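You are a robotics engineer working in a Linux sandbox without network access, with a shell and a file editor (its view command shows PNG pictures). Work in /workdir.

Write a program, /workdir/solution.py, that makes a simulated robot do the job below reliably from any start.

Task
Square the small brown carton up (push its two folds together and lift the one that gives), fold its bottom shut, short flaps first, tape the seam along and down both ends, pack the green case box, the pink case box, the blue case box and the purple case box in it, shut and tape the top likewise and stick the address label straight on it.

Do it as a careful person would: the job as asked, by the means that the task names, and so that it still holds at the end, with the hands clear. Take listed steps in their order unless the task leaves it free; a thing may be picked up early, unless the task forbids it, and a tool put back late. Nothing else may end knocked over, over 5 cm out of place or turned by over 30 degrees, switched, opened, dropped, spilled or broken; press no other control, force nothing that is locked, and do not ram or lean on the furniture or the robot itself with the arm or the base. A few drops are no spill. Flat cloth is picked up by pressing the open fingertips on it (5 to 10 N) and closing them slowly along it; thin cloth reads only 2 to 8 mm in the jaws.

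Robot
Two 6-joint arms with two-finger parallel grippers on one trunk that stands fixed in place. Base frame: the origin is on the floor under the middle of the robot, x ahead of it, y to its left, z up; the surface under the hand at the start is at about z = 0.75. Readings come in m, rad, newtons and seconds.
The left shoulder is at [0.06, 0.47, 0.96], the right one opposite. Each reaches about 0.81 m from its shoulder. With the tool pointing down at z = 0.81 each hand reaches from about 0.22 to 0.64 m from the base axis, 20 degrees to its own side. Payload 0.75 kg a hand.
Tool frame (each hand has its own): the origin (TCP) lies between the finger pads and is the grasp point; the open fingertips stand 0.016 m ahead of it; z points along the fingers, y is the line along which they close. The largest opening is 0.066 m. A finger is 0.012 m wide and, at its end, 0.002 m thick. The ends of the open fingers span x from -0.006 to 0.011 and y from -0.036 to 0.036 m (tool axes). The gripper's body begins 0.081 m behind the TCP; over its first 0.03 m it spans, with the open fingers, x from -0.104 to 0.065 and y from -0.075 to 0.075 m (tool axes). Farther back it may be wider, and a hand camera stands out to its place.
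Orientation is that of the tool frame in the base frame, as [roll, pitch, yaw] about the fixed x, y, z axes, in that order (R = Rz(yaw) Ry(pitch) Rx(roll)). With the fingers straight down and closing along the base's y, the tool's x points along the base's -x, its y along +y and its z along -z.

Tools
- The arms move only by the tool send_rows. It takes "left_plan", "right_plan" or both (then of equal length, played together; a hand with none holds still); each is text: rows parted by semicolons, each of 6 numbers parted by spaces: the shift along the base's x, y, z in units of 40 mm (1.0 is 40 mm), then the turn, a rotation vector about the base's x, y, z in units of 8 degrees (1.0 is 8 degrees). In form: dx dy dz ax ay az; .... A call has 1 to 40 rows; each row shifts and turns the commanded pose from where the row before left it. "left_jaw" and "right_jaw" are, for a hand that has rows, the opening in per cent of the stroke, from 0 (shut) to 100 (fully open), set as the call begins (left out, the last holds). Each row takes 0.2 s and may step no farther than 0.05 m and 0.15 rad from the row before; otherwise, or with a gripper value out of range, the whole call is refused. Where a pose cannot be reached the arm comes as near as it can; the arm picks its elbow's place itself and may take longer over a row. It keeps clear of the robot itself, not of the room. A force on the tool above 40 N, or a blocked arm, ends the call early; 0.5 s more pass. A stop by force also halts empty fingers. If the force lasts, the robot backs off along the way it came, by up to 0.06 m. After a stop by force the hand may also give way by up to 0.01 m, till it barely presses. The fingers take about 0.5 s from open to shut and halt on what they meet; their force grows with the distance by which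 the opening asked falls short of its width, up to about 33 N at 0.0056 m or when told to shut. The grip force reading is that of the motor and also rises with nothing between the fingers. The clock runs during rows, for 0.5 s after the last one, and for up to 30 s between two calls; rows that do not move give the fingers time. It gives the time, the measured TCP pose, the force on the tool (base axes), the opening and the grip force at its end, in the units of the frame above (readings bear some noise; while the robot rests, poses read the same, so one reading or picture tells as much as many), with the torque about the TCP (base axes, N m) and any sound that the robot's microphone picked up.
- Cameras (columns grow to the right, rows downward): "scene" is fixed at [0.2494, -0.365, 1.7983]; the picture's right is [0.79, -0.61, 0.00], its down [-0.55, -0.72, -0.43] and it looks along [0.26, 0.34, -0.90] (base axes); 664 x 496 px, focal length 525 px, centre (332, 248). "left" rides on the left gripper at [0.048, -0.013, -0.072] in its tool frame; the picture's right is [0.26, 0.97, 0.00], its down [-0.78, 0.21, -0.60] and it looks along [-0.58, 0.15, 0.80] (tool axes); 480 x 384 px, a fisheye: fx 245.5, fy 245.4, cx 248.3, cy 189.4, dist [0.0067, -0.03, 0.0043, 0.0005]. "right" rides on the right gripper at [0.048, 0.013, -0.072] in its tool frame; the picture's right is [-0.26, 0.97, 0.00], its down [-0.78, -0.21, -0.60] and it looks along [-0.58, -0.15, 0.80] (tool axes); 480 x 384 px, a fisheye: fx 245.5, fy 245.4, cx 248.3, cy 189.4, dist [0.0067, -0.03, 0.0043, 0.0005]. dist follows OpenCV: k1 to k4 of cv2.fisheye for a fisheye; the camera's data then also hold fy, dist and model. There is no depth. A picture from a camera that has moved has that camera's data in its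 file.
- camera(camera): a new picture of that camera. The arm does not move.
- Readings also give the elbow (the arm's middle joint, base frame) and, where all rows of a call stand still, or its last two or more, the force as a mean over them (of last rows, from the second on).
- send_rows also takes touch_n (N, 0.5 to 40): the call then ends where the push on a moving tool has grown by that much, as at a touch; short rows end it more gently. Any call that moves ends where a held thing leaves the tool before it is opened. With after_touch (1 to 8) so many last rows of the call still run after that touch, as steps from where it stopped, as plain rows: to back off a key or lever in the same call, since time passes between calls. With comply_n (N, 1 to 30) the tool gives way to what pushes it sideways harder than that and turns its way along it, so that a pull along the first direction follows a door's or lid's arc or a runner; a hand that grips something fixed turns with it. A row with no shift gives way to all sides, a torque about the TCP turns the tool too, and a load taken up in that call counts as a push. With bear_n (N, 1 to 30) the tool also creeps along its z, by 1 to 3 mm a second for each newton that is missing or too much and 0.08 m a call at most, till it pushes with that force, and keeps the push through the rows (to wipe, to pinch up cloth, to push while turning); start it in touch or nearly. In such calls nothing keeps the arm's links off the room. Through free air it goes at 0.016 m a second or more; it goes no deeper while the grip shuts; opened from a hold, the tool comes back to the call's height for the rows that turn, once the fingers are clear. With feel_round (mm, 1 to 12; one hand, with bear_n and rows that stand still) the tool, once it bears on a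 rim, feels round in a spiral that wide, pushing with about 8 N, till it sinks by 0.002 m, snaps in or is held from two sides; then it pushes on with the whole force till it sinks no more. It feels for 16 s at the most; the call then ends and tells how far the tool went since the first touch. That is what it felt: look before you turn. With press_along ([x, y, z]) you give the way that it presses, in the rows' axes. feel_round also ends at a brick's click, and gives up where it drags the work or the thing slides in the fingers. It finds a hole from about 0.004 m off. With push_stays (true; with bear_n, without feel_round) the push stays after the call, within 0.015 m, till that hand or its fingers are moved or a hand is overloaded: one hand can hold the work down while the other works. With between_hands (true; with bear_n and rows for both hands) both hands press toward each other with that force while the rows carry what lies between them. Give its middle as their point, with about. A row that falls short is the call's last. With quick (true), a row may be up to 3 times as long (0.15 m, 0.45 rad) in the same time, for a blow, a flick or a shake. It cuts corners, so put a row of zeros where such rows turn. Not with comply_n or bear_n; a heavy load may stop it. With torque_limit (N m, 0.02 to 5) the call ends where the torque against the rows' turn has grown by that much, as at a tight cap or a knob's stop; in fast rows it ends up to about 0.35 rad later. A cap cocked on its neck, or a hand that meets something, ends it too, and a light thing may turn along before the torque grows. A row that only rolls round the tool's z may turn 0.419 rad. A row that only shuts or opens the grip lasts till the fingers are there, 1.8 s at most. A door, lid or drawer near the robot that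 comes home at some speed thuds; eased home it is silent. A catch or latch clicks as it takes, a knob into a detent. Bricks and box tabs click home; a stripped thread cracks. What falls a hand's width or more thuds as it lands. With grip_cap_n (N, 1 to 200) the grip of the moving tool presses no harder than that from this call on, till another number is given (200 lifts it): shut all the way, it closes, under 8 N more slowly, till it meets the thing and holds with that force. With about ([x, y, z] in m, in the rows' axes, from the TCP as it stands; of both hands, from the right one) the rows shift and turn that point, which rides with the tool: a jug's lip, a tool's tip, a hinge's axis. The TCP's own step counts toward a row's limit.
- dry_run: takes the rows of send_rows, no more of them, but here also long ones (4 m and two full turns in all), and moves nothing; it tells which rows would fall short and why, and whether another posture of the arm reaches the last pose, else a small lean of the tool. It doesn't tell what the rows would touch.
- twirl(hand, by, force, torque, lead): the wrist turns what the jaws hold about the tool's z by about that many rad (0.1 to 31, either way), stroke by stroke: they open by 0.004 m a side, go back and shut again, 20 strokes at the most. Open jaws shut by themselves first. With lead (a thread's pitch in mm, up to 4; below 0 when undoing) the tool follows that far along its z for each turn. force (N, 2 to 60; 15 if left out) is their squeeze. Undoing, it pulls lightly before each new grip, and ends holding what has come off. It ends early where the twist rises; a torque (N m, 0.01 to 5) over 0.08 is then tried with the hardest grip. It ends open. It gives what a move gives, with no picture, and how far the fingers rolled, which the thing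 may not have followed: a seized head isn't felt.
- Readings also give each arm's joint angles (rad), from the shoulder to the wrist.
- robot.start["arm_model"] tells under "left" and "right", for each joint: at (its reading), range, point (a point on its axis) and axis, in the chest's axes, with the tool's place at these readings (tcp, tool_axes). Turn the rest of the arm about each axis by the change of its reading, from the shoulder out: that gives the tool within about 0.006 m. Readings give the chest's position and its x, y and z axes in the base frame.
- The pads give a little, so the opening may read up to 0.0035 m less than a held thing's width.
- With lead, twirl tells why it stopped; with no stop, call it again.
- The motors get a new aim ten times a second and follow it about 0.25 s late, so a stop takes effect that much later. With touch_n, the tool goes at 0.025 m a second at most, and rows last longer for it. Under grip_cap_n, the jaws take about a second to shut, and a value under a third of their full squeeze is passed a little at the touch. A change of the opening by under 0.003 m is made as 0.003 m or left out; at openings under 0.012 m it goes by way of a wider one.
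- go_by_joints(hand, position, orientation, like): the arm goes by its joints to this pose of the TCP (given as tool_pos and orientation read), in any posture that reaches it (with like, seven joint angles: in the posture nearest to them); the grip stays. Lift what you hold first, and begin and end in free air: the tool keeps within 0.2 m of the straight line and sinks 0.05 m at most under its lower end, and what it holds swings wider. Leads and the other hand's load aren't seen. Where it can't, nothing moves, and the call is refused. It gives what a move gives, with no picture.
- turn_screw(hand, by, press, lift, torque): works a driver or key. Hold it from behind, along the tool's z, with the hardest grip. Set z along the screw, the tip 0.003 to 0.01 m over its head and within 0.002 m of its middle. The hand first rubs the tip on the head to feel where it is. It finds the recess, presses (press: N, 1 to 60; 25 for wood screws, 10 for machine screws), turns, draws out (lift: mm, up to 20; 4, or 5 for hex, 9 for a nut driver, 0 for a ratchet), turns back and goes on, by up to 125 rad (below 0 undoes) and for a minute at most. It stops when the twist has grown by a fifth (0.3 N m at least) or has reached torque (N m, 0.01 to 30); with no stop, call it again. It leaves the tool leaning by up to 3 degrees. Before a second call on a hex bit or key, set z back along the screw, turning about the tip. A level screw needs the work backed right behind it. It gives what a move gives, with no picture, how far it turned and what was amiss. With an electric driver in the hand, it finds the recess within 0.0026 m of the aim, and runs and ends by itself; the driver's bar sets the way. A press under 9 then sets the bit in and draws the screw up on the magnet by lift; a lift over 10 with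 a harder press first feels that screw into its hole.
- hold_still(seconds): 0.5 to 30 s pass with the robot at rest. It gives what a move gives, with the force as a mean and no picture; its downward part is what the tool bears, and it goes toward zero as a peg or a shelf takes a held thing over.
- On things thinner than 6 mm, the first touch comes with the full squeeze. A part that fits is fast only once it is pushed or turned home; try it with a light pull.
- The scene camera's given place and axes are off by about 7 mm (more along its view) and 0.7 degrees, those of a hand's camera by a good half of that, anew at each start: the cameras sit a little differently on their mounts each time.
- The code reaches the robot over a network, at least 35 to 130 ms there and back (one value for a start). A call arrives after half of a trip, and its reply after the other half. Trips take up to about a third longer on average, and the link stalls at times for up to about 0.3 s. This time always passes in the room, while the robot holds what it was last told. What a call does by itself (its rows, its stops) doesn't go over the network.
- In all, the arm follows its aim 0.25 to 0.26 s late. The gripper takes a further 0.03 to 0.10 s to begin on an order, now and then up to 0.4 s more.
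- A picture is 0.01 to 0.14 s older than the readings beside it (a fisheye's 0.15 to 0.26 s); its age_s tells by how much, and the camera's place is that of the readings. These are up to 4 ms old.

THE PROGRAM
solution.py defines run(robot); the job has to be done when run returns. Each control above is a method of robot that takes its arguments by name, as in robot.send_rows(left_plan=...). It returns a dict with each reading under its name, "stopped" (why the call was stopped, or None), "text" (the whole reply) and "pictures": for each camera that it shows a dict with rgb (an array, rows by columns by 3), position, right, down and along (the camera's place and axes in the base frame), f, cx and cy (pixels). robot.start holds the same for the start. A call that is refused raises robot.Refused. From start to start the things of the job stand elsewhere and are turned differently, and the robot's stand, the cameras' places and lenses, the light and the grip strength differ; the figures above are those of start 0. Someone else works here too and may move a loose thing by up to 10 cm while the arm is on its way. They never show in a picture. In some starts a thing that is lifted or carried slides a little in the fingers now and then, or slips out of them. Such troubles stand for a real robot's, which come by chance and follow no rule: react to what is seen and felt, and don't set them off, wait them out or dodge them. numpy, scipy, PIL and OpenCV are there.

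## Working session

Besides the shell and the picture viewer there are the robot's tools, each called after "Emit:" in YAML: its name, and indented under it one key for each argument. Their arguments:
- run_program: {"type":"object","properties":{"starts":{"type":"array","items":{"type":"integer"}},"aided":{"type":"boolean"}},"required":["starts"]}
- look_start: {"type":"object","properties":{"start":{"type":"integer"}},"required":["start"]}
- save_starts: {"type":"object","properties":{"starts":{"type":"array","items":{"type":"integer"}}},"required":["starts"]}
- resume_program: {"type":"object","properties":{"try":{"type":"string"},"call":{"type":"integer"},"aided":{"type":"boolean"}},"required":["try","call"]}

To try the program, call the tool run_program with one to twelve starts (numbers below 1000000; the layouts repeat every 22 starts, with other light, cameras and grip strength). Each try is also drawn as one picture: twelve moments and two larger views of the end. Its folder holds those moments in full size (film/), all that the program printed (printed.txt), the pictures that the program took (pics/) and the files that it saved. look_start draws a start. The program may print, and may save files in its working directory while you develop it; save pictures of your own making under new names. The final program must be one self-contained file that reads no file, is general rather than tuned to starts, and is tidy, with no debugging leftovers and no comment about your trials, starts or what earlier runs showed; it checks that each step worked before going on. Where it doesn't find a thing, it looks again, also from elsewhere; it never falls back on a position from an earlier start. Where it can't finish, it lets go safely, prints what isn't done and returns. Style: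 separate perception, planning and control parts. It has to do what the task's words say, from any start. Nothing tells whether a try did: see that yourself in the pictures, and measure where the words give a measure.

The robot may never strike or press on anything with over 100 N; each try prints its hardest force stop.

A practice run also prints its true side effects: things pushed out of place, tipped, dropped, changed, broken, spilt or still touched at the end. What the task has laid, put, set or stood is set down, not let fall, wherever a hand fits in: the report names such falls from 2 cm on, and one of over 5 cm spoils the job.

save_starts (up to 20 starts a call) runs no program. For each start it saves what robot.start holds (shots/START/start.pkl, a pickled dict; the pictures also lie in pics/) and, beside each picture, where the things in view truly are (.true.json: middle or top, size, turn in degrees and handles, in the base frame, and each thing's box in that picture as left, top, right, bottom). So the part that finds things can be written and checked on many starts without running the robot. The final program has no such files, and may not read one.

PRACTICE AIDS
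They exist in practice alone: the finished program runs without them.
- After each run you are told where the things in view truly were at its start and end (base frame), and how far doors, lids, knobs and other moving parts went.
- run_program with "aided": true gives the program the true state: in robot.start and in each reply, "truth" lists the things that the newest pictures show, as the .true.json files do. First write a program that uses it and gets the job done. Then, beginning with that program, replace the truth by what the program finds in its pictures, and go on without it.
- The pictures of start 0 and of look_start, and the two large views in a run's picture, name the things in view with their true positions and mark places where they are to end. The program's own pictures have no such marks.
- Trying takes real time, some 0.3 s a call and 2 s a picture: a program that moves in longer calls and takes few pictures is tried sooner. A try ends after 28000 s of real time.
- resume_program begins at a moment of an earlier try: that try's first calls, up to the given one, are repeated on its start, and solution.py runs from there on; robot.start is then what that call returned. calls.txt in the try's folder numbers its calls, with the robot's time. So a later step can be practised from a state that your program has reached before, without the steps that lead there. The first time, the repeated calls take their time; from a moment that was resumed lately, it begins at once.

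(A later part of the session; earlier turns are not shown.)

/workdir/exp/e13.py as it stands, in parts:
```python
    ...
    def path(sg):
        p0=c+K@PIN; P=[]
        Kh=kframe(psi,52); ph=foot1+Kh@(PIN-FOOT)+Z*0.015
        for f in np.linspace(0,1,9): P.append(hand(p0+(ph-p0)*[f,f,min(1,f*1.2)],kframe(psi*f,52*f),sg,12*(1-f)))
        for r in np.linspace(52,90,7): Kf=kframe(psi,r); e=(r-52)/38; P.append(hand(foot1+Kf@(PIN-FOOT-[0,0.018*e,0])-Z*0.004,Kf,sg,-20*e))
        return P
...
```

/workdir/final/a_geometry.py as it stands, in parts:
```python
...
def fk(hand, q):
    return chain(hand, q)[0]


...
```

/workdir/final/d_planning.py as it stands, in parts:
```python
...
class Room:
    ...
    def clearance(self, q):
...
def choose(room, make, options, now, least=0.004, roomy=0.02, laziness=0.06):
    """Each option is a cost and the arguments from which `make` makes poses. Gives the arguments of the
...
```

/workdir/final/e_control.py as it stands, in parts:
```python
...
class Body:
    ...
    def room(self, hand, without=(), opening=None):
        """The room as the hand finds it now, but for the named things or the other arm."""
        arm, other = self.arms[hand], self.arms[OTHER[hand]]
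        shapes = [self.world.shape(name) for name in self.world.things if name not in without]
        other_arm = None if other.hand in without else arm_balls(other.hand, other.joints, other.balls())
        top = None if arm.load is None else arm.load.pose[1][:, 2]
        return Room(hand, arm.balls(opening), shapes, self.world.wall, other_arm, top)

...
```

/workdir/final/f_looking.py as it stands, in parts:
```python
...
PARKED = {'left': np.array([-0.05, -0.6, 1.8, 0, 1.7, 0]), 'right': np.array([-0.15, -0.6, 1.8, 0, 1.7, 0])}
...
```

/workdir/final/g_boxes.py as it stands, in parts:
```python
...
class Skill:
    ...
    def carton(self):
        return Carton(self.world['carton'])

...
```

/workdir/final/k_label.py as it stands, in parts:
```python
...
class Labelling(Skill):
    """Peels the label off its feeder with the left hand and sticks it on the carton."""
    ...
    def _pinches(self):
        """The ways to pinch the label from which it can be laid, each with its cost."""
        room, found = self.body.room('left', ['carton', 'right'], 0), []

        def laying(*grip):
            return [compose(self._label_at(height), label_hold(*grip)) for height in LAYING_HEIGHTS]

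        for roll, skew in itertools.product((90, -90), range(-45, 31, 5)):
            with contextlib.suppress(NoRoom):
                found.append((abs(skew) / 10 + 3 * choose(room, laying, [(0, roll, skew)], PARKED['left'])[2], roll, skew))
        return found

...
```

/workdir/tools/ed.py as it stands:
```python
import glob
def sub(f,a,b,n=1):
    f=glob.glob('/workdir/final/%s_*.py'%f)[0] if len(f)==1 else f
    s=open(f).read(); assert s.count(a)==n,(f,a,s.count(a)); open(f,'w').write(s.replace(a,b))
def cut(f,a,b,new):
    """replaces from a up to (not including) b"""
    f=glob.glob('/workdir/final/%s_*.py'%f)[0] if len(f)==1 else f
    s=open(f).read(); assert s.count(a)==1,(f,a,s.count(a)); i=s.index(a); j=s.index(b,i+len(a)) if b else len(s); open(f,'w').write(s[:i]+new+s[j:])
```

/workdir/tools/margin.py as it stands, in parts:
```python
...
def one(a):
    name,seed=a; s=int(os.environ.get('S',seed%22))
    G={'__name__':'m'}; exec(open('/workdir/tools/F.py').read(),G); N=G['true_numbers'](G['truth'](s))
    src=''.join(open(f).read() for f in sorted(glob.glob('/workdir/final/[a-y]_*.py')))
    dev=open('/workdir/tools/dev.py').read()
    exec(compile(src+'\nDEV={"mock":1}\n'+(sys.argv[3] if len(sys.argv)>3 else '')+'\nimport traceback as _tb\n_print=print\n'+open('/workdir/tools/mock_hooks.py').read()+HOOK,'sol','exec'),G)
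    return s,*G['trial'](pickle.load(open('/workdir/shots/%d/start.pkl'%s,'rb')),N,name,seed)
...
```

```bash
cd /workdir && cat final/h_erecting.py final/j_taping.py
```

```text
# ======================================================================================
# The steps: squaring the carton up, standing it on end, sliding it and turning it over
# ======================================================================================

FOLDING_STATION = (0.408, -0.11, -4.0)
PACKING_STATION = (0.405, 0.05, 0.0)
TAPING_STATION = (0.435, -0.16, 55.0)
CORNER_JAWS = 0.040
# While the carton is squared up: angles of its end walls, and how far each hand leans at them.
STOP_LEANS = ((45, 55, 65, 74, 80), (24, 30, 36, 44, 50))
LIFTER_LEANS = ((38, 45, 55, 65, 74, 80, 88), (5, 0, -8, -18, -25, -30, -32))
FINGER_FLANK = np.array([-0.00916, 0, 0.005])
FLAT_DOUBT = carton_doubt(place=0.004, yaw=1.5)
TUBE_DOUBT = carton_doubt(place=0.012, yaw=4, shear=6, upper=2, lower=2)
STANDING_DOUBT = carton_doubt(place=0.012, yaw=4, shear=3, upper=2, lower=2)


class Erecting(Skill):
    """Brings the carton into shape and into place."""

    def room_for(self, cartons):
        """How near the other things come to the carton in any of those states."""
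        others = Shape.joined([self.world.shape(name) for name in self.scout.lying - {'carton'}])
        return min(others.distance(corners(carton.shape)).min() for carton in cartons)

    @staticmethod
    def opened(flat, angle, shift=0.0):
        """The lying carton with its end walls at that angle to the table, the wall under it shifted along."""
        slide = flat.along * (HALF_WIDTH * (-sin(flat.shear) - cos(angle)) + shift)
        return flat.but(place=(flat.middle + slide)[:2], shear=angle - 90)

    def _shift(self, flat):
        """How far the carton is slid along as it opens, for the right hand to reach over it."""
        return min(0.0, -0.14 - self.opened(flat, 90).middle[1])

    def _squaring_cost(self, flat):
        states = [flat] + [self.opened(flat, angle, self._shift(flat)) for angle in (60, 90, 135)]
        right_tip = flat.middle - flat.along * 0.23
        gun = self.world.shape('gun').distance(right_tip[None] + Z * 0.02)[0]
        return (max(0, 1 - self.room_for(states) / 0.025) * 4 + max(0, 1 - gun / 0.05) * 4 + abs(flat.yaw) / 12
                + abs(flat.middle[0] - 0.42) / 0.04 + max(0, abs(flat.middle[1] + 0.19) - 0.04) / 0.04)

    def better_place(self):
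        """The flat carton where both hands reach it and it has room to open, unless it lies about as well now."""
        flat = self.carton
        goals = [flat.but(place=(x, y), yaw=0) for x in (0.385, 0.40, 0.42) for y in np.arange(-0.28, -0.05, 0.03)]
        goal = min(goals, key=lambda g: self._squaring_cost(g) + 3 * norm(g.middle - flat.middle))
        return goal if self._squaring_cost(flat) > self._squaring_cost(goal) + 0.8 and norm(goal.middle - flat.middle) > 0.01 else None

    def place_flat(self):
        self.scout.park('left')
        self.scout.locate('carton', FLAT_DOUBT)
        flat, goal = self.carton, self.better_place()
        if goal:
            spot = np.r_[(flat.middle - flat.along * 0.02)[:2], TABLE + 2 * CARD]
            self.world.expect('carton', self.drag('right', 'carton', spot, np.r_[goal.middle[:2], 0], 9, 0.05), FLAT_DOUBT)
            self.scout.park('right')
            self.scout.locate('carton', FLAT_DOUBT * 4)

    def square(self):
        """The left fingers stop the fold that lies on the table while the right ones push the other fold toward
        it and lift it. The walls are then bent well past upright, so that they spring back to square."""
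        body, flat = self.body, self.carton
        shift, along = self._shift(flat), flat.along
        first = 2 if flat.is_flat else 90 + flat.shear
        felt = dict.fromkeys(HANDS, 0.0)

        def foot(offset):
            return np.r_[self.opened(self.carton, 90).middle[:2], TABLE] + along * offset

        def stop(angle, moved=0.0, height=0.0):
            lean = np.interp(angle, *STOP_LEANS)
            axes = frame(-flat.up * 0.18 - along * sin(lean) - Z * cos(lean), -flat.up)
            return with_tip(foot(HALF_LENGTH + 0.006 + moved + felt['left']) + Z * height, axes)

        def lifter(angle, moved=0.0, height=0.0, lean=None):
            lean = np.interp(angle, *LIFTER_LEANS) if lean is None else lean
            fold = foot(moved + felt['right'] - HALF_LENGTH - 2 * HALF_WIDTH * cos(angle))
            axes = frame(along * sin(lean) - Z * cos(lean) - flat.up * np.interp(angle, (25, 90), (0, 0.25)), flat.up)
            return fold + Z * (0.005 + 2 * HALF_WIDTH * sin(angle) + height) - axes @ FINGER_FLANK, axes

        def both(angle, force, stop_press=10.0, press=0.0, share=0.0, height=0.0):
            """At that angle of the end walls: the squeeze, how hard each hand presses down, the share of the shift."""
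            angle = max(angle, first)
            left = (*stop(angle, shift * share, 0.003 * (share > 0)), -along * force - Z * stop_press)
            return left, (*lifter(angle, shift * share, height), along * force - Z * press)

        def go(*steps, speed=0.05):
            body.move(speed, 25, left=[left for left, _ in steps], right=[right for _, right in steps])

        def outside(height):
            return {'left': stop(first, 0.008, height), 'right': lifter(first, -0.008, height)}

        for hand in HANDS:
            body.approach(hand, lambda: [outside(0.05)[hand], outside(0.015)[hand]], [(0,)], 0)
        self.refine(FLAT_DOUBT, 'left', 'right', 'scene')
        body.move(**outside(0.012))
        body.settle(*HANDS)
        body.move(0.02, **{hand: (*pose, -2 * Z) for hand, pose in outside(0).items()})
        if flat.is_flat:
            go(both(2, 7, 2, 2), speed=0.02)
            felt = {hand: arm.lag @ along for hand, arm in self.arms.items()}
            go(both(2, 12, 10, 1), both(5, 16), both(9, 18), both(14, 20), both(20, 20), both(27, 14), speed=0.035)
            go(both(38, 9, 4))
            if self.arms['right'].lag @ along > 0.006:
                raise Trouble('the fold did not give')
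        else:
            go(both(first, 3, 4), both(27, 6, 4), both(38, 6, 4), speed=0.035)
        go(both(45, 7, 0, 0, 0.45), both(55, 6, 0, 0, 1), both(65, 5, 0, 2, 1), both(74, 4, 0, 4, 1),
           both(80, 3, 0, 6, 1, -0.002), both(88, 3, 0, 10, 1, -0.004))
        away = stop(90, shift + 0.03, 0.015)
        body.move(left=[away, shifted(away, along * 0.09 + Z * 0.05)])
        over = [(*lifter(angle, shift, -0.004), along * 3 - Z * 10) for angle in (97, 105, 113, 120, 128, 137)]
        body.move(0.04, right=over, rest=7)
        back = ((130, 0, -30), (118, 0, -30), (105, 0, -28), (95, 0.002, -20), (84, 0.01, -10))
        body.move(0.025, right=[lifter(angle, shift, height, lean) for angle, height, lean in back])
        body.move(right=shifted(self.arms['right'].wanted, -along * 0.04 + Z * 0.05))
        self.scout.verify(self.opened(self.carton, 90, shift), TUBE_DOUBT)

    def stand_up(self):
        """Pinches the topmost bottom flap, lifts the carton by it and swings it upright about its far lower edge."""
        body, tube, arm = self.body, self.carton, self.arms['right']
        goal = self.station(tube.but(roll=0, shear=0), FOLDING_STATION)
        foot = goal.at(0, HALF_WIDTH + 0.002, -LONG_RIM - FLAP)
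        to_pinch = np.array([0.174, 0, 0.105 + LONG_RIM + FLAP])

        def make(yaw, flip, last_bend):
            def hand(place, carton_yaw, roll, bend):
                return place, rz(carton_yaw) @ ry(roll + bend) @ rx(yaw) @ frame(-Z, flip * X)

            start = self.carton.at(0, -0.087, 0.105)
            hanging = foot + rz(goal.yaw) @ ry(-38) @ to_pinch + Z * 0.012
            poses = [hand(start + (hanging - start) * [share, share, min(1, 1.2 * share)], tube.yaw + (goal.yaw - tube.yaw) * share,
                          52 * share - 90, 12 * (1 - share)) for share in np.linspace(0, 1, 5)]
            poses += [hand(foot + rz(goal.yaw) @ ry(38 * share - 38) @ (to_pinch - X * 0.05 * sin(last_bend * share)) - Z * 0.002,
                           goal.yaw, 38 * share - 38, -last_bend * share) for share in np.linspace(0, 1, 5)]
            return [backed(poses[0], 0.075), *poses, backed(poses[-1], 0.065)]

        options = [(abs(yaw - 25) / 40 + bend / 15, yaw, flip, bend) for yaw in (15, 25, 35, 45) for flip in (1, -1) for bend in (0, 8, 16)]
        arguments = body.approach('right', make, options, 0.046, without=['carton'])
        self.refine(TUBE_DOUBT / 3, 'right', 'scene')
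        poses = make(*arguments)
        body.move(right=poses[:2])
        body.settle('right')
        body.move(jaws={'right': 0}, grip=10, rest=1.4)
        body.move(0.06, 17, right=poses[2:-1], rest=0.4)
        body.move(jaws={'right': 0.05}, rest=0.6)
        body.move(right=poses[-1], grip=200)
        self.scout.verify(goal, STANDING_DOUBT)

    def station(self, carton, wish):
        """The carton at that station (x, y, yaw), or as near to it as other things allow."""
        tried = [carton.but(place=(wish[0] + dx, wish[1] + dy), yaw=wish[2]) for dx in (0, -0.015) for dy in (0, -0.02, -0.04, 0.02, 0.04)]
        return min(tried, key=lambda c: max(0, 0.03 - self.room_for([c])) * 4 + norm(c.middle[:2] - wish[:2]))

    def stands_at(self, wish):
        now, goal = self.carton, self.station(self.carton, wish)
        return norm(goal.middle - now.middle) < 0.014 and abs(goal.yaw - now.yaw) < 5

    def slide(self, wish):
        """Takes the standing carton between both hands and slides it to the station."""
        self.scout.examine(self.doubt)
        if not self.stands_at(wish):
            self._slide(self.station(self.carton, wish))
            self.scout.examine(self.doubt)

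    def _carry(self, goal, stages, holds, options, opening):
        """Both hands take the carton through the stages: each a share of the way to the goal, a lift, a gap between
        fingers and card, and a squeeze. `holds(hand, carton, gap, *option)` gives a hand's pose and way of pushing."""
        body, chosen = self.body, {}

        def states(start):
            turned = np.r_[np.ones(5), np.zeros(9)] * (goal.numbers - start.numbers)
            return [Carton(start.numbers + turned * share).but(lift=lift) for share, lift, _, _ in stages]

        def way(hand, cartons, *option):
            held = [holds(hand, carton, gap, *option) for carton, (_, _, gap, _) in zip(cartons, stages)]
            return [(*pose, push * force) for (pose, push), (*_, force) in zip(held, stages)]

        cartons = states(self.carton)
        for hand in HANDS:
            make = functools.partial(way, hand, cartons)
            fit = clear_options(hand, make, options(hand), [carton.shape for carton in cartons], opening, 0.002, 0.02)
            chosen[hand] = body.approach(hand, make, fit, opening, without=['carton', OTHER[hand]])
        self.confirm()
        body.settle(*HANDS)
        ways = {hand: way(hand, states(self.carton), *chosen[hand]) for hand in HANDS}
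        body.move(0.03, **{hand: poses[1] for hand, poses in ways.items()}, rest=0.4)
        body.move(0.04, 18, **{hand: poses[2:-2] for hand, poses in ways.items()})
        body.move(0.02, **{hand: poses[-2:] for hand, poses in ways.items()})
        goal = goal.but(upper=90).turned_over() if goal.roll else goal
        self.world.expect('carton', goal.numbers, self.world.doubt('carton'))
        self.scout.park(*HANDS)

    @staticmethod
    def _clasp(hand, carton, gap, roll, pitch):
        """Both open fingertips on an end wall. They grip card only if they stand nearly square on it."""
        out = carton.along * SIDE[hand]
        axes = rz(carton.yaw) @ ry(carton.roll) @ pointing(-Y * SIDE[hand], pitch * cos(carton.roll), roll)
        to_open_end = 0.022 * (1 if carton.upper.sum() < carton.lower.sum() else -1)
        return with_tip(carton.at(SIDE[hand] * (HALF_LENGTH + CARD + gap), 0, to_open_end), axes), -out

    @staticmethod
    def _corner(hand, carton, gap, bearing, follow, pitch, roll):
        """The half-open jaws astride an upright corner: the left far one or the right near one."""
        normals = SIDE[hand] * np.array([carton.along, -carton.near])
        corner = carton.at(0, 0, 0.025 * (carton.lower.min() > 45)) + np.array([HALF_LENGTH + CARD, HALF_WIDTH + CARD]) @ normals
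        axes = pointing(rz(bearing + follow * carton.yaw) @ Y * -SIDE[hand], pitch, roll)
        for normal in normals:
            outer = np.sign(axes[:, 1] @ normal) * CORNER_JAWS / 2
            corner = corner + normal * (gap - min(axes @ [x, outer, 0] @ normal for x in (-0.006, 0.011)))
        return with_tip(corner, axes), level(carton.middle - corner)

    def _slide(self, goal):
        """A carton that is turned far is beyond a clasp and is taken by its corners, if flaps keep it square."""
        now = self.carton
        stages = [(0, 0, 0.018, 0), *[(share, 0, 0, 7) for share in (0, 0.25, 0.5, 0.75, 1, 1)], (1, 0, 0.018, 0)]
        loose = max(now.upper.max(), now.lower.max()) < 45
        if loose or max(abs(now.yaw), abs(goal.yaw)) < 20:
            try:
                return self._carry(goal, stages, self._clasp, lambda hand: [(0, roll, 7) for roll in (0, 30, -30)], WIDE)
            except NoRoom:
                if loose:
                    raise

        def options(hand):
            for option in itertools.product(range(-50, 11, 10), (1, 0.7), (25, 35, 45, 55), (0, 20, 40, 60)):
                across = [self._corner(hand, carton, 0, *option)[0][1][:, 1] @ carton.out[:2].T for carton in (now, goal)]
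                skew = max(abs(heading(v * np.sign(v[0])) - 45) for v in across)
                if skew < 24:
                    yield (skew / 20 + abs(option[3]) / 80 + (option[2] > 45) / 2, *option)

        self._carry(goal, stages, self._corner, options, CORNER_JAWS)

    def turn_over(self):
        """Clasps the end walls between both hands' open fingertips, lifts the carton and rolls it half round."""
        self.scout.examine(self.doubt)
        now = self.carton
        goal = self.station(now, PACKING_STATION).but(roll=-180 if now.roll < 0 else 180)
        shares = np.linspace(0, 1, 13)
        high = TABLE + math.hypot(LONG_RIM + FLAP, HALF_WIDTH + CARD) + 0.015
        lifts = [high - now.but(roll=now.roll + share * (goal.roll - now.roll)).middle[2] for share in shares]
        stages = [(0, 0, 0.02, 0), (0, 0, 0, 9), *[(share, lift, 0, 9) for share, lift in zip(shares, lifts)],
                  (1, 0.008, 0, 9), (1, -0.002, 0, 9), (1, -0.002, 0.02, 0)]
        options = [(abs(pitch) / 10, roll, pitch) for roll in range(-180, 180, 30) for pitch in (0, 6)]
        self._carry(goal, stages, self._clasp, lambda hand: options, WIDE)
        self.scout.verify(self.carton, self.doubt)

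# ======================================================================================
# The steps: taping
# ======================================================================================

GUN_WEIGHT = 3.5
SETTLED_TILT = 52
ROLLER = 0.0115
WALL = END + ROLLER
DEPTH = 0.044
LEAST_DEPTHS = (0.052, 0.052, 0.032)
LOW_ROLLER = 0.837
NOD = 0.0027
SIGHTED_DOUBT = (0.002, 0.001, 0.002, 1, 3, 1)


def gun_grip(tilt):
    """The tool's pose in the gun's frame. It grips deep and from behind, so that the handle's tail bears on the hand."""
    axes = frame([sin(tilt), 0, -cos(tilt)], -Y)
    return np.array([-0.19, GUN_HANDLE[1], 0]) + axes[:, 2] * 0.0106, axes


class Taping(Skill):
    """Works the tape gun with the right hand."""

    def __init__(self, body, scout):
        super().__init__(body, scout)
        self.gun_place = self.gripped_at = None
        self.line = self.steer = 0.0
        self.taped, self.sealed, self.rejected = set(), set(), collections.Counter()

    def _gun_at(self, along, height, slope, aside=0.0):
        """The tool's pose with the roller there, measured from the middle of the top, and the handle raised by `slope`."""
        carton = self.carton
        forward = -carton.along * cos(slope) - Z * sin(slope)
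        axes = np.column_stack([forward, np.cross(carton.near, forward), carton.near])
        return self.holding('right', (carton.at(along, aside, TOP + height), axes))

    def _ready(self):
        return self._gun_at(-END - 0.07, 0.03, 68)

    def _at_gun(self, tilt, skew):
        """The tool's poses over the lying gun's handle and on it."""
        place, axes = compose(rigid_pose(self.world['gun']), gun_grip(tilt))
        return [(place + Z * height, rz(skew) @ axes) for height in (0.055, 0.025, 0)]

    def _lies_at(self, place, within, turned):
        return norm(self.world['gun'][:2] - place[:2]) < within and abs(wrap(self.world['gun'][3] - place[3])) < turned

    @staticmethod
    def _raised(q):
        """The arm swung up from the shoulder: near the gun's place the wrist is too straight for a plain lift."""
        return q - np.radians([0, 19, 0, 0, 0, 0])

    def take_gun(self):
        """Takes the gun up. Unless it has been dropped there, the place where it lies is the one to go back to."""
        body, arm = self.body, self.arms['right']
        skews = (0, -3, 3, -6, 6) + (-12, 12) * ('gun' in self.world.fallen)
        options = [(abs(tilt - 41) / 10 + abs(skew) / 6, tilt, skew) for tilt in (33, 37, 41, 43) for skew in skews]
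        before = self.world['gun']
        grip = body.approach('right', self._at_gun, options, 0.05, -0.005, without=['gun'])
        if not self.still_there('gun', before, 'right', 'scene'):
            return
        above, near, on = self._at_gun(*grip)
        body.move(0.03, right=near)
        body.settle('right', within=0.002, tries=2)
        if not (self.still_there('gun', self.world['gun'], 'right', 'scene', leave=('right', above)) and self.reach_in('right', on, above)):
            return
        body.move(jaws={'right': 0}, grip=200, rest=1.0)
        if not 0.016 < arm.gap < 0.027:
            raise Trouble('the tape gun was not gripped')
        if 'gun' not in self.world.fallen:
            self.gun_place, self.gripped_at = self.world['gun'], arm.goal
        arm.load = Load('gun', inverse(gun_grip(SETTLED_TILT)), GUN, GUN_BALLS, GUN_WEIGHT, self._raised(self.gripped_at))
        self.world.forget('gun')
        self.scout.lying.discard('gun')
        body.move(0.04, right=self._raised(arm.goal), rest=2)
        self.check_load('right')

    def _hold_flaps(self):
        """The left fingertips press both long flaps shut near the left end."""
        body = self.body

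        def make(height, pitch, force=0):
            return (*with_tip(self.carton.at(0.088, 0, TOP + height), pointing(-self.carton.along, pitch)), -Z * force)

        body.approach('left', lambda: [make(0.075, 38), make(0, 26)], [(0,)], WIDE, without=['carton'])
        self.confirm()
        body.move(left=make(0.055, 38))
        body.settle('left')
        body.move(0.03, left=[make(0.035, 36, 3), make(0.015, 32, 8), make(0.004, 26, 20)])
        self.world.expect('carton', self.carton.but(upper=90).numbers, FOLDED_DOUBT)
        self.scout.sees('carton', carton_doubt(place=0.004, yaw=2, long=3), 'scene')

    def _hold_side(self):
        """The left fingertips press the carton down at its far side, clear of the gun."""
        def make(yaw, pitch, height=0.03, force=0):
            carton = self.carton
            axes = pointing(rz(yaw) @ carton.near, pitch)
            return [(*with_tip(carton.at(-0.01, -0.058, TOP + height), axes), -Z * force)]

        options = [(abs(yaw) / 30 + abs(pitch - 30) / 20, yaw, pitch) for yaw in (0, 15, 30, 45) for pitch in (25, 32, 40)]
        chosen = self.body.approach('left', make, options, 0)
        self.body.move(left=make(*chosen, 0.012))
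        self.body.settle('left')
        self.body.move(0.03, left=make(*chosen, 0.004, 18))

    def _lift_left(self):
        arm = self.arms['left']
        self.body.move(0.04, left=[(*arm.wanted, np.zeros(3)), shifted(arm.wanted, Z * 0.055)])

    def _aim(self, camera):
        """Takes up where the gun is: the right camera shows how it lies in the fingers, and the other one
        where that puts the roller against the carton."""
        seen = self.check_load('right')
        if not self.check_load('right', camera, SIGHTED_DOUBT if seen else HELD_DOUBT, self.carton.shape) and not seen:
            raise Trouble('the tape gun is not to be seen in the hand')

    def _roll(self, *steps, speed=0.025):
        """Each step: the roller's place along and over the top, the handle's slope, and the push inward and down.
        The gun nods in the fingers under the push. After each step the roller is steered back to its line.
        Gives the sounds: tape rips as it pays out and snaps as it parts."""
        carton, arm = self.carton, self.arms['right']
        self.body.listen()
        for a, height, slope, inward, down in steps:
            push, across = carton.along * inward - Z * down, carton.along * sin(slope) - Z * cos(slope)
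            pose = shifted(self._gun_at(a, height, slope, self.line + self.steer), across * NOD * (push @ across))
            self.body.move(speed, 20, right=(*pose, push))
            off = (compose(arm.pose, arm.load.pose)[0] - carton.middle) @ carton.near - self.line
            self.steer = np.clip(self.steer - 0.6 * off, -0.015, 0.015)
        return self.body.listen()

    def _up_first_wall(self):
        """Starts the strip halfway down the right end wall; where it does not take, tries again a little aside."""
        body = self.body
        for self.line in (0, 0.007, -0.007):
            body.travel('right', nearest('right', self._ready(), np.zeros(6)))
            self._aim('left')
            body.move(right=[self._gun_at(-WALL - 0.04, -DEPTH, 80), self._gun_at(-WALL - 0.012, -DEPTH, 84, self.line)])
            body.settle('right')
            self.steer = 0.0
            self._roll((-WALL, -DEPTH, 84, 2.5, 0), (-WALL, -DEPTH, 84, 5, 0))
            if 'rip' in self._roll((-WALL, -0.03, 83, 5, 0), (-WALL, -0.015, 80, 5, 0), (-WALL, -0.003, 77, 4.5, 0)):
                return
            self._roll((-WALL - 0.015, -0.005, 77, 0, 0), (-WALL - 0.05, 0.02, 70, 0, 0))
        raise Trouble('the tape does not take')

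    def _along_seam(self):
        """Tells whether the tape ran all the way. Once it holds the flaps, the left hand moves out of its way."""
        heard = [self._roll((-WALL, 0.005, 74, 4, 0), (-WALL + 0.004, 0.02, 68, 2.5, 0), (-END + 0.008, 0.02, 64, 1, 0),
                            (-END + 0.012, ROLLER, 62, 1, 7), (-0.085, ROLLER, 60, 1, 7), (-0.055, ROLLER, 58, 1, 7), speed=0.04)]
        self._lift_left()
        self.body.move(left=shifted(self.arms['left'].wanted, -self.carton.near * 0.14 + self.carton.along * 0.02))
        self._hold_side()
        heard += [self._roll((a, ROLLER, slope, 1, 7), speed=0.05) for a, slope in ((-0.02, 54), (0.03, 46), (0.08, 36), (0.112, 26))]
        return all('rip' in sounds and 'snap' not in sounds for sounds in heard)

    def _down_second_wall(self):
        """Swings wide of the edge, where the roller would catch between the flaps, and rolls down the wall. Where the
        tape is not heard to run all the way down, aims anew and rolls again. Tells whether it ran at all."""
        def down(height, gap, push):
            """The handle rises as far as it must to keep the hand over the robot's base."""
            return WALL + gap, height, max(10, 10 + 220 * (LOW_ROLLER - self.carton.middle[2] - TOP - height)), -push, push / 5

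        self._roll((WALL - 0.005, ROLLER, 20, 0, 5), (WALL + 0.012, 0.012, 15, 0, 1), (WALL + 0.022, 0, 12, 0, 0))
        heard = ''
        for line in (0, 0, 0.006, -0.006):
            heard += self._roll(down(-0.014, 0.022, 0))
            self._aim('scene')
            self.line, self.steer = line, 0.0
            heard += self._roll(down(-0.020, 0.016, 0), down(-0.020, 0.008, 0), down(-0.020, 0, 3), down(-0.020, 0, 5), down(-0.030, 0, 5))
            lower = self._roll(down(-0.040, 0, 5), down(-0.050, 0, 5))
            if 'rip' not in lower:
                lower += self._roll(down(-0.057, 0, 5))
            lower += self._roll(down(-0.050, 0.012, 0))
            heard += lower
            if 'rip' in lower or 'snap' in heard:
                return 'rip' in lower
        return 'rip' in heard

    def tape(self, end):
        """Rolls the tape up the right end wall, along the seam and down the left end wall, and pulls it off."""
        self.scout.park('right')
        self._hold_flaps()
        self._up_first_wall()
        whole = [self._along_seam(), self._down_second_wall()]
        self._roll((WALL + 0.06, -0.02, 25, 0, 0), (WALL + 0.115, 0.04, 36, 0, 0), speed=0.05)
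        self._lift_left()
        self.scout.park('left')
        if all(whole):
            self.taped.add(end)

    def put_gun(self):
        """Lays the gun down where it was taken from."""
        body, arm = self.body, self.arms['right']
        self.scout.park('right')
        self.check_load('right')
        fingers = inverse(arm.load.pose)[0]
        down = shifted(fk('right', self.gripped_at), rigid_pose(self.gun_place)[1] @ (fingers - gun_grip(SETTLED_TILT)[0]))
        body.move(0.04, right=nearest('right', shifted(down, Z * 0.022), self.gripped_at))
        body.settle('right', within=0.003, tries=1)
        for height in (0.015, 0.008, 0.001):
            if arm.lag[2] < 0.005:
                body.move(0.03, right=shifted(down, Z * height))
        down = shifted(arm.wanted, Z * max(0, arm.lag[2] - 0.003))
        arm.load = None
        self.scout.lying.add('gun')
        self.world.expect('gun', self.gun_place, LYING_DOUBT)
        body.move(0.02, right=down, rest=0.4)
        body.move(jaws={'right': 0.05}, rest=0.8)
        body.move(right=shifted(down, Z * 0.025))
        body.move(right=(arm.goal + self._raised(arm.goal)) / 2)
        self.scout.park('right')
        self.scout.locate('gun', 2 * LYING_DOUBT)
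        (self.world.fallen.discard if self._lies_at(self.gun_place, 0.03, 18) else self.world.fallen.add)('gun')

    def _measure(self, hand):
        """Looks at that hand's end of the carton, from one side after another. Gives how far the tape reaches down
        there and how much of the seam it is seen to cover."""
        face = END_FLAP[hand]
        for roll, swing in itertools.product((0, 30, -30), (30, 15, 45)):
            spot = self.carton.hinges[face]
            if self.scout.look_from(hand, *spot[:2], 0.25, heading(self.carton.out[face]) - swing, 36, roll, spot[2]):
                depth = tape_on(self.scout.view, self.carton, face)
                if depth is not None:
                    return depth, tape_on(self.scout.view, self.carton, 'top') or 0
        raise Trouble('the tape is not to be seen')

    def inspect(self, end):
        """Looks the strip over; where it falls short, another is laid. After two such, shorter ends will do."""
        self.scout.locate('carton', self.doubt)
        from_above = tape_on(self.scout.view, self.carton, 'top') or 0
        depths, shares = zip(*[self._measure(hand) for hand in HANDS])
        self.scout.park(*HANDS)
        if min(depths) >= LEAST_DEPTHS[min(self.rejected[end], 2)] and max(from_above, *shares) > 0.9:
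            self.sealed.add(end)
        else:
            self.taped.discard(end)
            self.rejected[end] += 1
```

```bash
cd /workdir && cat > /tmp/dbg.py <<'EOF'
_fw=free_way
def free_way(room,start,goal,margin=0.025):
    try: return _fw(room,start,goal,margin)
    except NoRoom:
        import sys
        sys.stderr.write('start %s c=%.3f goal %s c=%.3f\n'%(np.round(start,2),room.clearance(start),np.round(goal,2),room.clearance(goal)))
        for s in np.linspace(0,1,11):
            q=start+(goal-start)*s
            sys.stderr.write('  %.1f %.3f top %.2f\n'%(s,room.clearance(q),fk(room.hand,q)[1][2]@room.top if room.top is not None else 9))
        raise
EOF
S=20 python3 tools/margin.py top_label 30 "$(cat /tmp/dbg.py)" 2>&1 | tail -40
```

```text
start [ 1.22  0.85  1.15 -1.26  1.31 -2.78] c=0.026 goal [ 1.19  0.82  1.01  1.94 -0.37 -0.15] c=0.050
  0.0 0.026 top 1.00
  0.1 -0.000 top 0.90
  0.2 -0.034 top 0.59
  0.3 -0.038 top 0.17
  0.4 -0.021 top -0.19
  0.5 -1.000 top -0.35
  0.6 -1.000 top -0.23
  0.7 0.008 top 0.11
  0.8 0.018 top 0.54
  0.9 0.051 top 0.87
  1.0 0.050 top 1.00
start [ 1.22  0.79  1.26 -1.31  1.22 -2.75] c=0.026 goal [ 1.17  0.75  1.13  1.78 -0.26  0.02] c=0.050
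  0.0 0.026 top 0.99
  0.1 0.006 top 0.91
  0.2 -0.030 top 0.61
  0.3 -0.037 top 0.20
  0.4 -0.021 top -0.15
  0.5 -1.000 top -0.30
  0.6 0.004 top -0.19
  0.7 0.036 top 0.14
  0.8 0.038 top 0.55
  0.9 0.062 top 0.88
  1.0 0.050 top 1.00
top_label: 2 of 30 fail (18s); take l feeder -20.0; stick r reach 10.1
     NoRoom('the left arm finds no free way') ['_hover', 'approach', 'travel', 'free_way'] 20(446 -167 59) 20(439 -158 60)
```

```bash
cd /workdir && cat > /tmp/dbg.py <<'EOF'
_tl=Labelling._hover
def _hv(self):
    import sys
    q0=self.arms['left'].goal.copy(); _tl(self); q1=self.arms['left'].goal
    if np.abs(q0-q1).max()>1e-6: sys.stderr.write('P %s yaw %.0f %s -> %s\n'%(Labelling.g,self.carton.yaw,np.round(q0[3:],2),np.round(q1[3:],2)))
Labelling._hover=_hv
_t2=Labelling._to_label
def _t(self,*g):
    Labelling.g=g; return _t2(self,*g)
Labelling._to_label=_t
EOF
python3 tools/margin.py top_label 44 "$(cat /tmp/dbg.py)" 2>&1 | sort | awk '{print}' | head -50 > /tmp/before.txt
python3 - <<'EOF'
import sys; sys.path.insert(0,'/workdir/tools')
from ed import *
sub('k',"""        room, found = self.body.room('left', ['carton', 'right'], 0), []
""","""        room, found = self.body.room('left', ['carton', 'feeder', 'right'], 0), []
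""")
sub('k',"""                found.append((abs(skew) / 10 + 3 * choose(room, laying, [(0, roll, skew)], PARKED['left'])[2], roll, skew))
""","""                q = choose(room, self._to_label, [(0, roll, skew)], PARKED['left'])[1]
                found.append((abs(skew) / 10 + 3 * choose(room, laying, [(0, roll, skew)], q, laziness=0.15)[2], roll, skew))
""")
EOF
python3 tools/margin.py top_label 44 "$(cat /tmp/dbg.py)" 2>&1 | sort | awk '{print}' | head -50 > /tmp/after.txt; diff /tmp/before.txt /tmp/after.txt; echo; cat /tmp/after.txt | awk 'NR%3==0'; S=20 python3 tools/margin.py top_label 30 "$(cat /tmp/dbg.py)" 2>&1 | sort | awk 'NR%3==0 || !/^P/'
```

```text
1,4d0
<      NoRoom('the left arm finds no free way') ['_hv', '_hover', 'approach', 'travel'] 20(439 -158 60)
< P (-90, -10) yaw 51 [ 1.91 -1.35  0.22] -> [ 1.71 -0.31  0.05]
< P (-90, -10) yaw 52 [ 1.75 -1.06  0.39] -> [ 1.8  -0.34 -0.04]
< P (-90, -10) yaw 53 [-1.23  1.35 -2.92] -> [ 1.79 -0.34 -0.02]
7,9c3,18
< P (-90, -15) yaw 58 [-1.26  1.31 -2.78] -> [ 1.9  -0.33 -0.12]
< P (-90, -40) yaw 52 [ 1.08 -0.54  0.77] -> [ 1.78  0.4  -0.09]
< P (90, -10) yaw 51 [-1.29  1.24  0.35] -> [-1.34  0.33 -0.05]
---
> P (-90, -10) yaw 59 [ 0.61 -0.52  1.15] -> [ 1.92 -0.49 -0.12]
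> P (-90, -15) yaw 52 [ 1.68 -0.96  0.43] -> [ 1.59 -0.21  0.16]
> P (-90, -15) yaw 52 [ 1.68 -0.96  0.43] -> [ 1.74 -0.22  0.02]
> P (-90, -40) yaw 58 [ 1.53 -0.86  0.54] -> [1.72 0.28 0.02]
> P (-90, -45) yaw 60 [ 1.42 -0.77  0.6 ] -> [ 1.8   0.35 -0.07]
> P (-90, -5) yaw 53 [ 1.11 -0.78  0.94] -> [ 1.9  -0.51 -0.13]
> P (-90, -5) yaw 57 [ 0.32 -0.49  1.35] -> [ 1.91 -0.6  -0.11]
> P (-90, -5) yaw 59 [ 0.32 -0.49  1.35] -> [ 1.91 -0.63 -0.11]
> P (-90, -5) yaw 60 [ 1.11 -0.78  0.94] -> [ 1.87 -0.62 -0.05]
> P (-90, 0) yaw 50 [ 1.01 -0.63  0.89] -> [ 1.92 -0.52 -0.18]
> P (-90, 0) yaw 51 [ 0.48 -0.61  1.27] -> [ 1.9  -0.56 -0.15]
> P (-90, 0) yaw 51 [ 0.78 -0.62  1.07] -> [ 1.83 -0.54 -0.06]
> P (-90, 0) yaw 51 [ 0.82 -0.71  1.11] -> [ 1.91 -0.55 -0.16]
> P (-90, 0) yaw 55 [ 0.48 -0.61  1.27] -> [ 1.87 -0.66 -0.08]
> P (90, -10) yaw 51 [-1.23  1.35  0.22] -> [-1.43  0.31  0.05]
> P (90, -10) yaw 53 [-1.23  1.35  0.22] -> [-1.36  0.34 -0.02]
12d20
< P (90, -10) yaw 57 [ 0.05 -0.48 -1.61] -> [-1.28  0.47 -0.06]
17,18d24
< P (90, -10) yaw 59 [ 0.05 -0.48 -1.61] -> [-1.28  0.5  -0.06]
< P (90, -10) yaw 59 [ 0.61 -0.52 -1.99] -> [-1.22  0.49 -0.12]
23c29
< P (90, -5) yaw 51 [-1.43  1.14  0.65] -> [-1.24  0.44 -0.16]
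---
> P (90, -5) yaw 51 [-1.24  1.34  0.32] -> [-1.29  0.45 -0.09]
26,27d31
< P (90, -5) yaw 52 [-1.88  0.81  0.82] -> [-1.24  0.46 -0.15]
< P (90, -5) yaw 53 [-2.03  0.78  0.94] -> [-1.24  0.51 -0.13]
33,34d36
< P (90, -5) yaw 60 [-2.03  0.78  0.94] -> [-1.27  0.62 -0.05]
< P (90, 0) yaw 50 [ 1.01 -0.63 -2.25] -> [-1.22  0.52 -0.18]
36,38c38
< P (90, 0) yaw 51 [ 0.48 -0.61 -1.87] -> [-1.24  0.56 -0.15]
< P (90, 0) yaw 51 [ 0.78 -0.62 -2.07] -> [-1.32  0.54 -0.06]
< P (90, 0) yaw 51 [ 0.82 -0.71 -2.04] -> [-1.23  0.55 -0.16]
---
> P (90, 0) yaw 51 [-1.36  1.22  0.62] -> [-1.21  0.56 -0.18]
40a41
> P (90, 0) yaw 52 [-1.75  0.88  0.76] -> [-1.21  0.59 -0.18]
44,45c45
< P (90, 0) yaw 55 [ 0.48 -0.61 -1.87] -> [-1.27  0.66 -0.08]
< top_label: 1 of 44 fail (21s); take l feeder -20.0; stick r reach 9.3
---
> top_label: 0 of 44 fail (27s); take l feeder -20.0; stick r reach 9.3

P (-90, -10) yaw 59 [ 0.61 -0.52  1.15] -> [ 1.92 -0.49 -0.12]
P (-90, -40) yaw 58 [ 1.53 -0.86  0.54] -> [1.72 0.28 0.02]
P (-90, -5) yaw 57 [ 0.32 -0.49  1.35] -> [ 1.91 -0.6  -0.11]
P (-90, 0) yaw 50 [ 1.01 -0.63  0.89] -> [ 1.92 -0.52 -0.18]
P (-90, 0) yaw 51 [ 0.82 -0.71  1.11] -> [ 1.91 -0.55 -0.16]
P (90, -10) yaw 53 [-1.23  1.35  0.22] -> [-1.36  0.34 -0.02]
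P (90, -10) yaw 57 [-1.47  0.98  0.44] -> [-1.2   0.45 -0.16]
P (90, -10) yaw 58 [-1.47  0.98  0.44] -> [-1.21  0.47 -0.14]
P (90, -15) yaw 59 [-1.38  1.12  0.47] -> [-1.2   0.37 -0.15]
P (90, -5) yaw 52 [-0.31 -0.66 -1.4 ] -> [-1.24  0.47 -0.14]
P (90, -5) yaw 55 [-1.74  0.84  0.7 ] -> [-1.24  0.51 -0.13]
P (90, -5) yaw 58 [-1.61  0.96  0.69] -> [-1.28  0.57 -0.06]
P (90, 0) yaw 52 [-1.52  1.04  0.65] -> [-1.29  0.57 -0.08]
P (90, 0) yaw 53 [ 0.82 -0.71 -2.04] -> [-1.3   0.57 -0.07]
top_label: 0 of 44 fail (27s); take l feeder -20.0; stick r reach 9.3
P (-90, -35) yaw 51 [ 1.62 -0.94  0.5 ] -> [ 1.74  0.28 -0.04]
P (-90, -35) yaw 51 [ 1.62 -0.94  0.5 ] -> [1.66 0.3  0.03]
P (-90, -35) yaw 52 [ 1.62 -0.94  0.5 ] -> [ 1.77  0.27 -0.07]
P (-90, -35) yaw 52 [ 1.62 -0.94  0.5 ] -> [1.67 0.27 0.04]
P (-90, -40) yaw 54 [ 1.53 -0.86  0.54] -> [ 1.8   0.36 -0.1 ]
P (-90, -40) yaw 55 [ 1.53 -0.86  0.54] -> [1.68 0.3  0.05]
P (-90, -40) yaw 57 [ 1.53 -0.86  0.54] -> [1.69 0.28 0.04]
P (-90, -40) yaw 58 [ 1.53 -0.86  0.54] -> [1.73 0.27 0.01]
P (-90, -45) yaw 58 [ 1.42 -0.77  0.6 ] -> [ 1.77  0.38 -0.04]
P (-90, -45) yaw 60 [ 1.42 -0.77  0.6 ] -> [ 1.91  0.36 -0.18]
top_label: 0 of 30 fail (13s); take l feeder -19.7; stick r reach 10.1
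```

```bash
cd /workdir && ls runs | tail -12; cat runs/111*/log.txt | tail -30 | cut -c1-200; cat tools/dev.py | head -150
```

```text
109_start53
109_start56
109_start59
110_start47
110_start59
110_start60
110_start61
110_start62
110_start63
110_start64
110_start65
111_start64
    est [ 433 -159  804] yaw 54.4 roll 0 sh 2.5 up [90 89 90 89]
    tru [ 435 -157  802] yaw 54.8 t [0. 0. 1.] th [87.8] bot ? ? ? ? top 90 90 90 90
== peel #858 t1573
   held label ('scene',) True [3. 1. 0.] [ 0.3  0.8 -1.9]
    est [ 433 -159  804] yaw 54.4 roll 0 sh 2.5 up [90 89 90 89]
    tru front [0.477, -0.08, 0.802] yaw 55.0 tilt 90 
== label #883 t1620
    est [ 428 -155  804] yaw 54.2 roll 0 sh 2.5 up [90 89 90 89]
    tru front [0.477, -0.08, 0.802] yaw 55.0 tilt 90 
== label_inspect #885 t1620
The job is done.
END #885 t1620 skew 0.6

# ---------------- development hooks ----------------
import pickle as _pk, os as _os, glob as _gl, traceback as _tb, time as _tm, io as _io
np.set_printoptions(precision=3,suppress=True,linewidth=200)
_print=print
def print(*a,**k):
    t=' '.join(map(str,a))
    if DEV.get('mock'): return _print(t)
    open('log.txt','a').write(t+'\n')
    if DEV.get('loud') or t.startswith(('FAILED','Trouble','Not done','END')): _print(t[:260])
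class _Proxy:
    def __init__(s,r,n): s.r=r; s.n=n; s.start=r.start; s.Refused=r.Refused; s.truth={}; s.fresh=[]; s.last=r.start; s.pics=0
    def __getattr__(s,k):
        f=getattr(s.r,k)
        def call(**a):
            s.n+=1; r=f(**a)
            if 'time_s' in r: s.last=r
            if r.get('truth') is not None and k=='camera':
                t=r['truth']; s.fresh=t['things'] if isinstance(t,dict) else t; s.truth.update({x['name']:x for x in s.fresh})
            if r.get('stopped'): print('  #%d STOP %s'%(s.n,str(r['stopped'])[:90]))
            if r.get('heard') and DEV.get('heard',1): print('  #%d heard %s'%(s.n,r['heard']))
            return r
        return call
class _P(_pk.Pickler):
    def persistent_id(s,o):
        if isinstance(o,_Proxy): return 'robot'
        if isinstance(o,View): return 'none'
        if isinstance(o,type) and globals().get(o.__name__) is o: return 'class '+o.__name__
class _U(_pk.Unpickler):
    def persistent_load(s,k): return s.robot if k=='robot' else None if k=='none' else globals()[k[6:]]
def true_carton(fresh):
    T={t['name'][19:]:t for t in fresh if 'carton' in t['name']}; A=[];B=[]
    for n,t in T.items():
        if n.endswith('flap') and 'pivot' in t:
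            s,e=n.split()[:2]; e=1 if e=='top' else -1
            A.append({'front':(0,-.085,.0505*e),'back':(0,.085,.0505*e),'left':(.12,0,.047*e),'right':(-.12,0,.047*e)}[s]); B.append(t['pivot'])
    th=[T[k]['now'] for k in ('left wall','right wall') if k in T]+[180-T[k]['now'] for k in ('back wall',) if k in T]
    fl=lambda e:' '.join('%.0f'%T[k]['now'] if k in T else '?' for k in ['%s %s flap'%(s,e) for s in ('left','front','right','back')])
    o='th %s bot %s top %s'%(th[:1],fl('bottom'),fl('top'))
    if len(A)>2 and th:
        A=np.array(A); A[:,0]-=A[:,1]*cos(th[0]); A[:,1]*=sin(th[0]); B=np.array(B); R=Rotation.align_vectors(B-B.mean(0),A-A.mean(0))[0].as_matrix(); c=B.mean(0)-R@A.mean(0)
        o='%s yaw %.1f t %s '%(np.round(c*1e3).astype(int),math.degrees(math.atan2(-R[0,0],R[1,0])),np.round(R[:,2],2))+o
    elif '' in T: o='front %s yaw %s tilt %s '%(T['']['centre'],T['']['yaw']+90,T['']['tilt'])+(o if th else '')
    return o
def report(job,tag='',shoot=True,things=True):
    p=job.body.robot; w=job.world
    if DEV.get('mock'): return
    if shoot: p.camera(camera='scene')
    if 'carton' in w:
        c=Carton(w['carton']); print('   %s est %s yaw %.1f roll %.0f sh %.1f up %s'%(tag,np.round(c.middle*1e3).astype(int),c.yaw,c.roll,c.shear,np.round(c.upper).astype(int)))
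    if p.fresh:
        print('   %s tru %s'%(tag,true_carton(p.fresh)))
        T={t['name']:t for t in p.fresh}; o=[]
        for n in COLOURS:
            t=T.get(n+' case box')
            if t and n in w: e=w[n][:3]-t['centre']; o.append('%s %.0f %.0f %.0f'%(n[:2],*e[:2]*1e3,wrap(w[n][3]-t['yaw'],180)))
        if things and o: print('   box err',' | '.join(o))
def where(job,tag=''):
    b=job.body; o='   #%d %s'%(b.robot.n,tag); I=lambda v:' '.join('%d'%round(x) for x in v)
    for h,a in b.arms.items():
        if np.abs(a.goal-PARKED[h]).max()>0.01: o+=' |%s tip %s e(%s) F(%s) g%.1f'%(h[0].upper(),I(tip_of(a.pose)*1e3),I((tip_of(a.pose)-tip_of(a.wanted))*1e3),I(b.robot.last[h+'_contact_force']),a.gap*1e3)
    print(o)
def _wrap_moves(job):
    if not DEV.get('trace'): return
    for fn in ('move','settle'):
        def make(f,fn):
            def g(self,*a,**k):
                import sys; fr=sys._getframe(1)
                try: return f(self,*a,**k)
                finally:
                    if job.tracing and fr.f_code.co_name not in ('travel','look_from'):
                        where(job,'%s:%d%s'%(fr.f_code.co_name,fr.f_lineno,fn[0]*(fn!='move')))
                        if DEV.get('truths') and fn=='move' and not DEV.get('mock'):
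                            self.robot.camera(camera=DEV['truths'] if DEV['truths']!=1 else 'scene'); t=true_carton(self.robot.fresh)
                            if t!=getattr(job,'_t',''): print('        ',t)
                            job._t=t
            return g
        setattr(Body,fn,make(getattr(Body,fn),fn))
def _wrap_looks(job):
    f=Scout.look
    def g(self,camera,sought=None):
        v=f(self,camera,sought)
        if DEV.get('looks') or any(x is False and (camera=='scene' or n in (sought,'carton')) for n,x in v.items()): print('   #%d look %s'%(self.body.robot.n,camera),' '.join(n[:3]+{True:'+',False:'!',None:'?'}[x] for n,x in v.items() if DEV.get('looks') or x is False))
        if DEV.get('keep',1) and self.view is not None:
            _pk.dump(({**self.world.__dict__,'rim':None},self.view.given,self.view.fix,camera,{h:a.reading for h,a in self.body.arms.items()}),open('look%03d.pkl'%self.body.robot.n,'wb'))
            img=np.ascontiguousarray(self.view.rgb[...,::-1]); sh=Shape.joined([self.world.shape(n) for n in self.world.things]); e=Edges(self.view,sh,self.view.fix)
            if len(e.panel):
                for p in self.view.project(e.points(sh)): cv2.circle(img,tuple(np.round(p*8).astype(int)),6,(0,0,255),-1,cv2.LINE_AA,3)
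            cv2.imwrite('look%03d.jpg'%self.body.robot.n,img)
        return v
    Scout.look=g
def upgrade(job):
    w=job.world; job.boxes.packed=set(getattr(job.boxes,'packed',())); job.boxes.slots=job.boxes.slots[len(job.boxes.slots)+len(job.boxes.packed)-4:]
    if w.wall==NEAREST_WALL: w.wall=(w['gun'] if 'gun' in w else job.taping.gun_place)[1]-WALL_BEYOND_GUN
    for c in COLOURS:
        if c in w and len(w.things[c][0])==6: w.things[c]=(np.r_[w.things[c][0],.054],w.things[c][1])
    job.taping.taped=set(getattr(job.taping,'taped',())); job.taping.sealed=set(getattr(job.taping,'sealed',()))
    job.labelling.__dict__.setdefault('laid',getattr(job.labelling,'stuck',False))
    l=job.body.arms['right'].load
    if l is not None and l.name=='gun': l.shape=GUN; l.rest=Taping._raised(job.taping.gripped_at)
class _End(BaseException): pass
def run(robot):
    proxy=_Proxy(robot,0); job=Job(proxy)
    if DEV.get('resume'):
        u=_U(open(DEV['resume'],'rb')); u.robot=proxy; proxy.n,name,state=u.load()
        for k,v in state.items():
            if k not in ('attempt','tracing'):
                if k in job.__dict__ and hasattr(v,'__dict__'): v.__dict__.update({a:b for a,b in job.__dict__[k].__dict__.items() if a not in v.__dict__})
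                job.__dict__[k]=v
        upgrade(job)
        if DEV.get('fresh',1): job.tries.clear()
    job.tracing=False; _wrap_moves(job); _wrap_looks(job); plain=Job.attempt; seen=collections.Counter()
    if 'dev_setup' in globals(): dev_setup(job)
    def attempt(self,name,step):
        if name in ('box down','park'): return plain(self,name,step)
        key=name.replace(' ','_'); job.tracing=any(k==key or k==name.split()[-1]==name.replace('top ','').replace('bottom ','') for k in DEV.get('trace') or ()); t0=_tm.process_time()
        if 'dev_'+key in globals(): step=lambda:globals()['dev_'+key](job)
        def told():
            try: step()
            except Exception as e:
                tb=_tb.extract_tb(e.__traceback__); at=' < '.join('%s:%d'%(f.name,f.lineno) for f in tb[:0:-1][:4])
                if not isinstance(e,(Trouble,proxy.Refused)) or DEV.get('mock'): print('FAILED',name,'#%d'%proxy.n,repr(e),at); raise _End
                print('   at #%d'%proxy.n,at); where(job); job.tracing=False; report(job,things=0); job.troubles=getattr(job,'troubles',0)+1
                if job.troubles>DEV.get('troubles',5): print('FAILED',name,'#%d'%proxy.n,repr(e)); raise _End
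                raise
        plain(self,name,told); seen[key]+=1; tag=key+str(seen[key])*(seen[key]>1)
        if not DEV.get('mock'):
            job.tracing=False
            if not job.upset: report(job,things=DEV.get('boxes',0))
            _P(open('ck_%s.pkl'%tag,'wb')).dump((proxy.n,name,{k:v for k,v in job.__dict__.items() if k!='troubles'}))
            print('== %s #%d t%.0f'%(tag,proxy.n,proxy.last['time_s']))
        if DEV.get('until') in (tag,key.split('_')[-1]*(not key.startswith('slide'))): raise _End
    Job.attempt=attempt
    try: job.work(); DEV.get('mock') or print('END #%d t%.0f skew %s'%(proxy.n,proxy.last['time_s'],job.labelling.skew and round(job.labelling.skew,1)))
    except _End: pass
    return job

_tape_on=tape_on
def tape_on(view,carton,face):
    r=_tape_on(view,carton,face); DEV.get('mock') or print('   tape',view.camera,face,None if r is None else round(float(r),3)); return r
_check_load=Skill.check_load
def _cl(self,hand,*a,**k):
    l=self.arms[hand].load; p=l and l.pose; r=_check_load(self,hand,*a,**k)
    if l and (l.name=='label' or DEV.get('loads')): print('   held',l.name,a[:1],r,np.round((inverse(l.pose)[0]-inverse(p)[0])*1e3),np.round(np.degrees(rotvec(p[1].T@l.pose[1])),1))
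    return r
Skill.check_load=_cl
_box_inside=box_inside
def box_inside(view,carton,colour):
    r=_box_inside(view,carton,colour); print('   inside',colour,r); return r
_recognise=World.recognise
```

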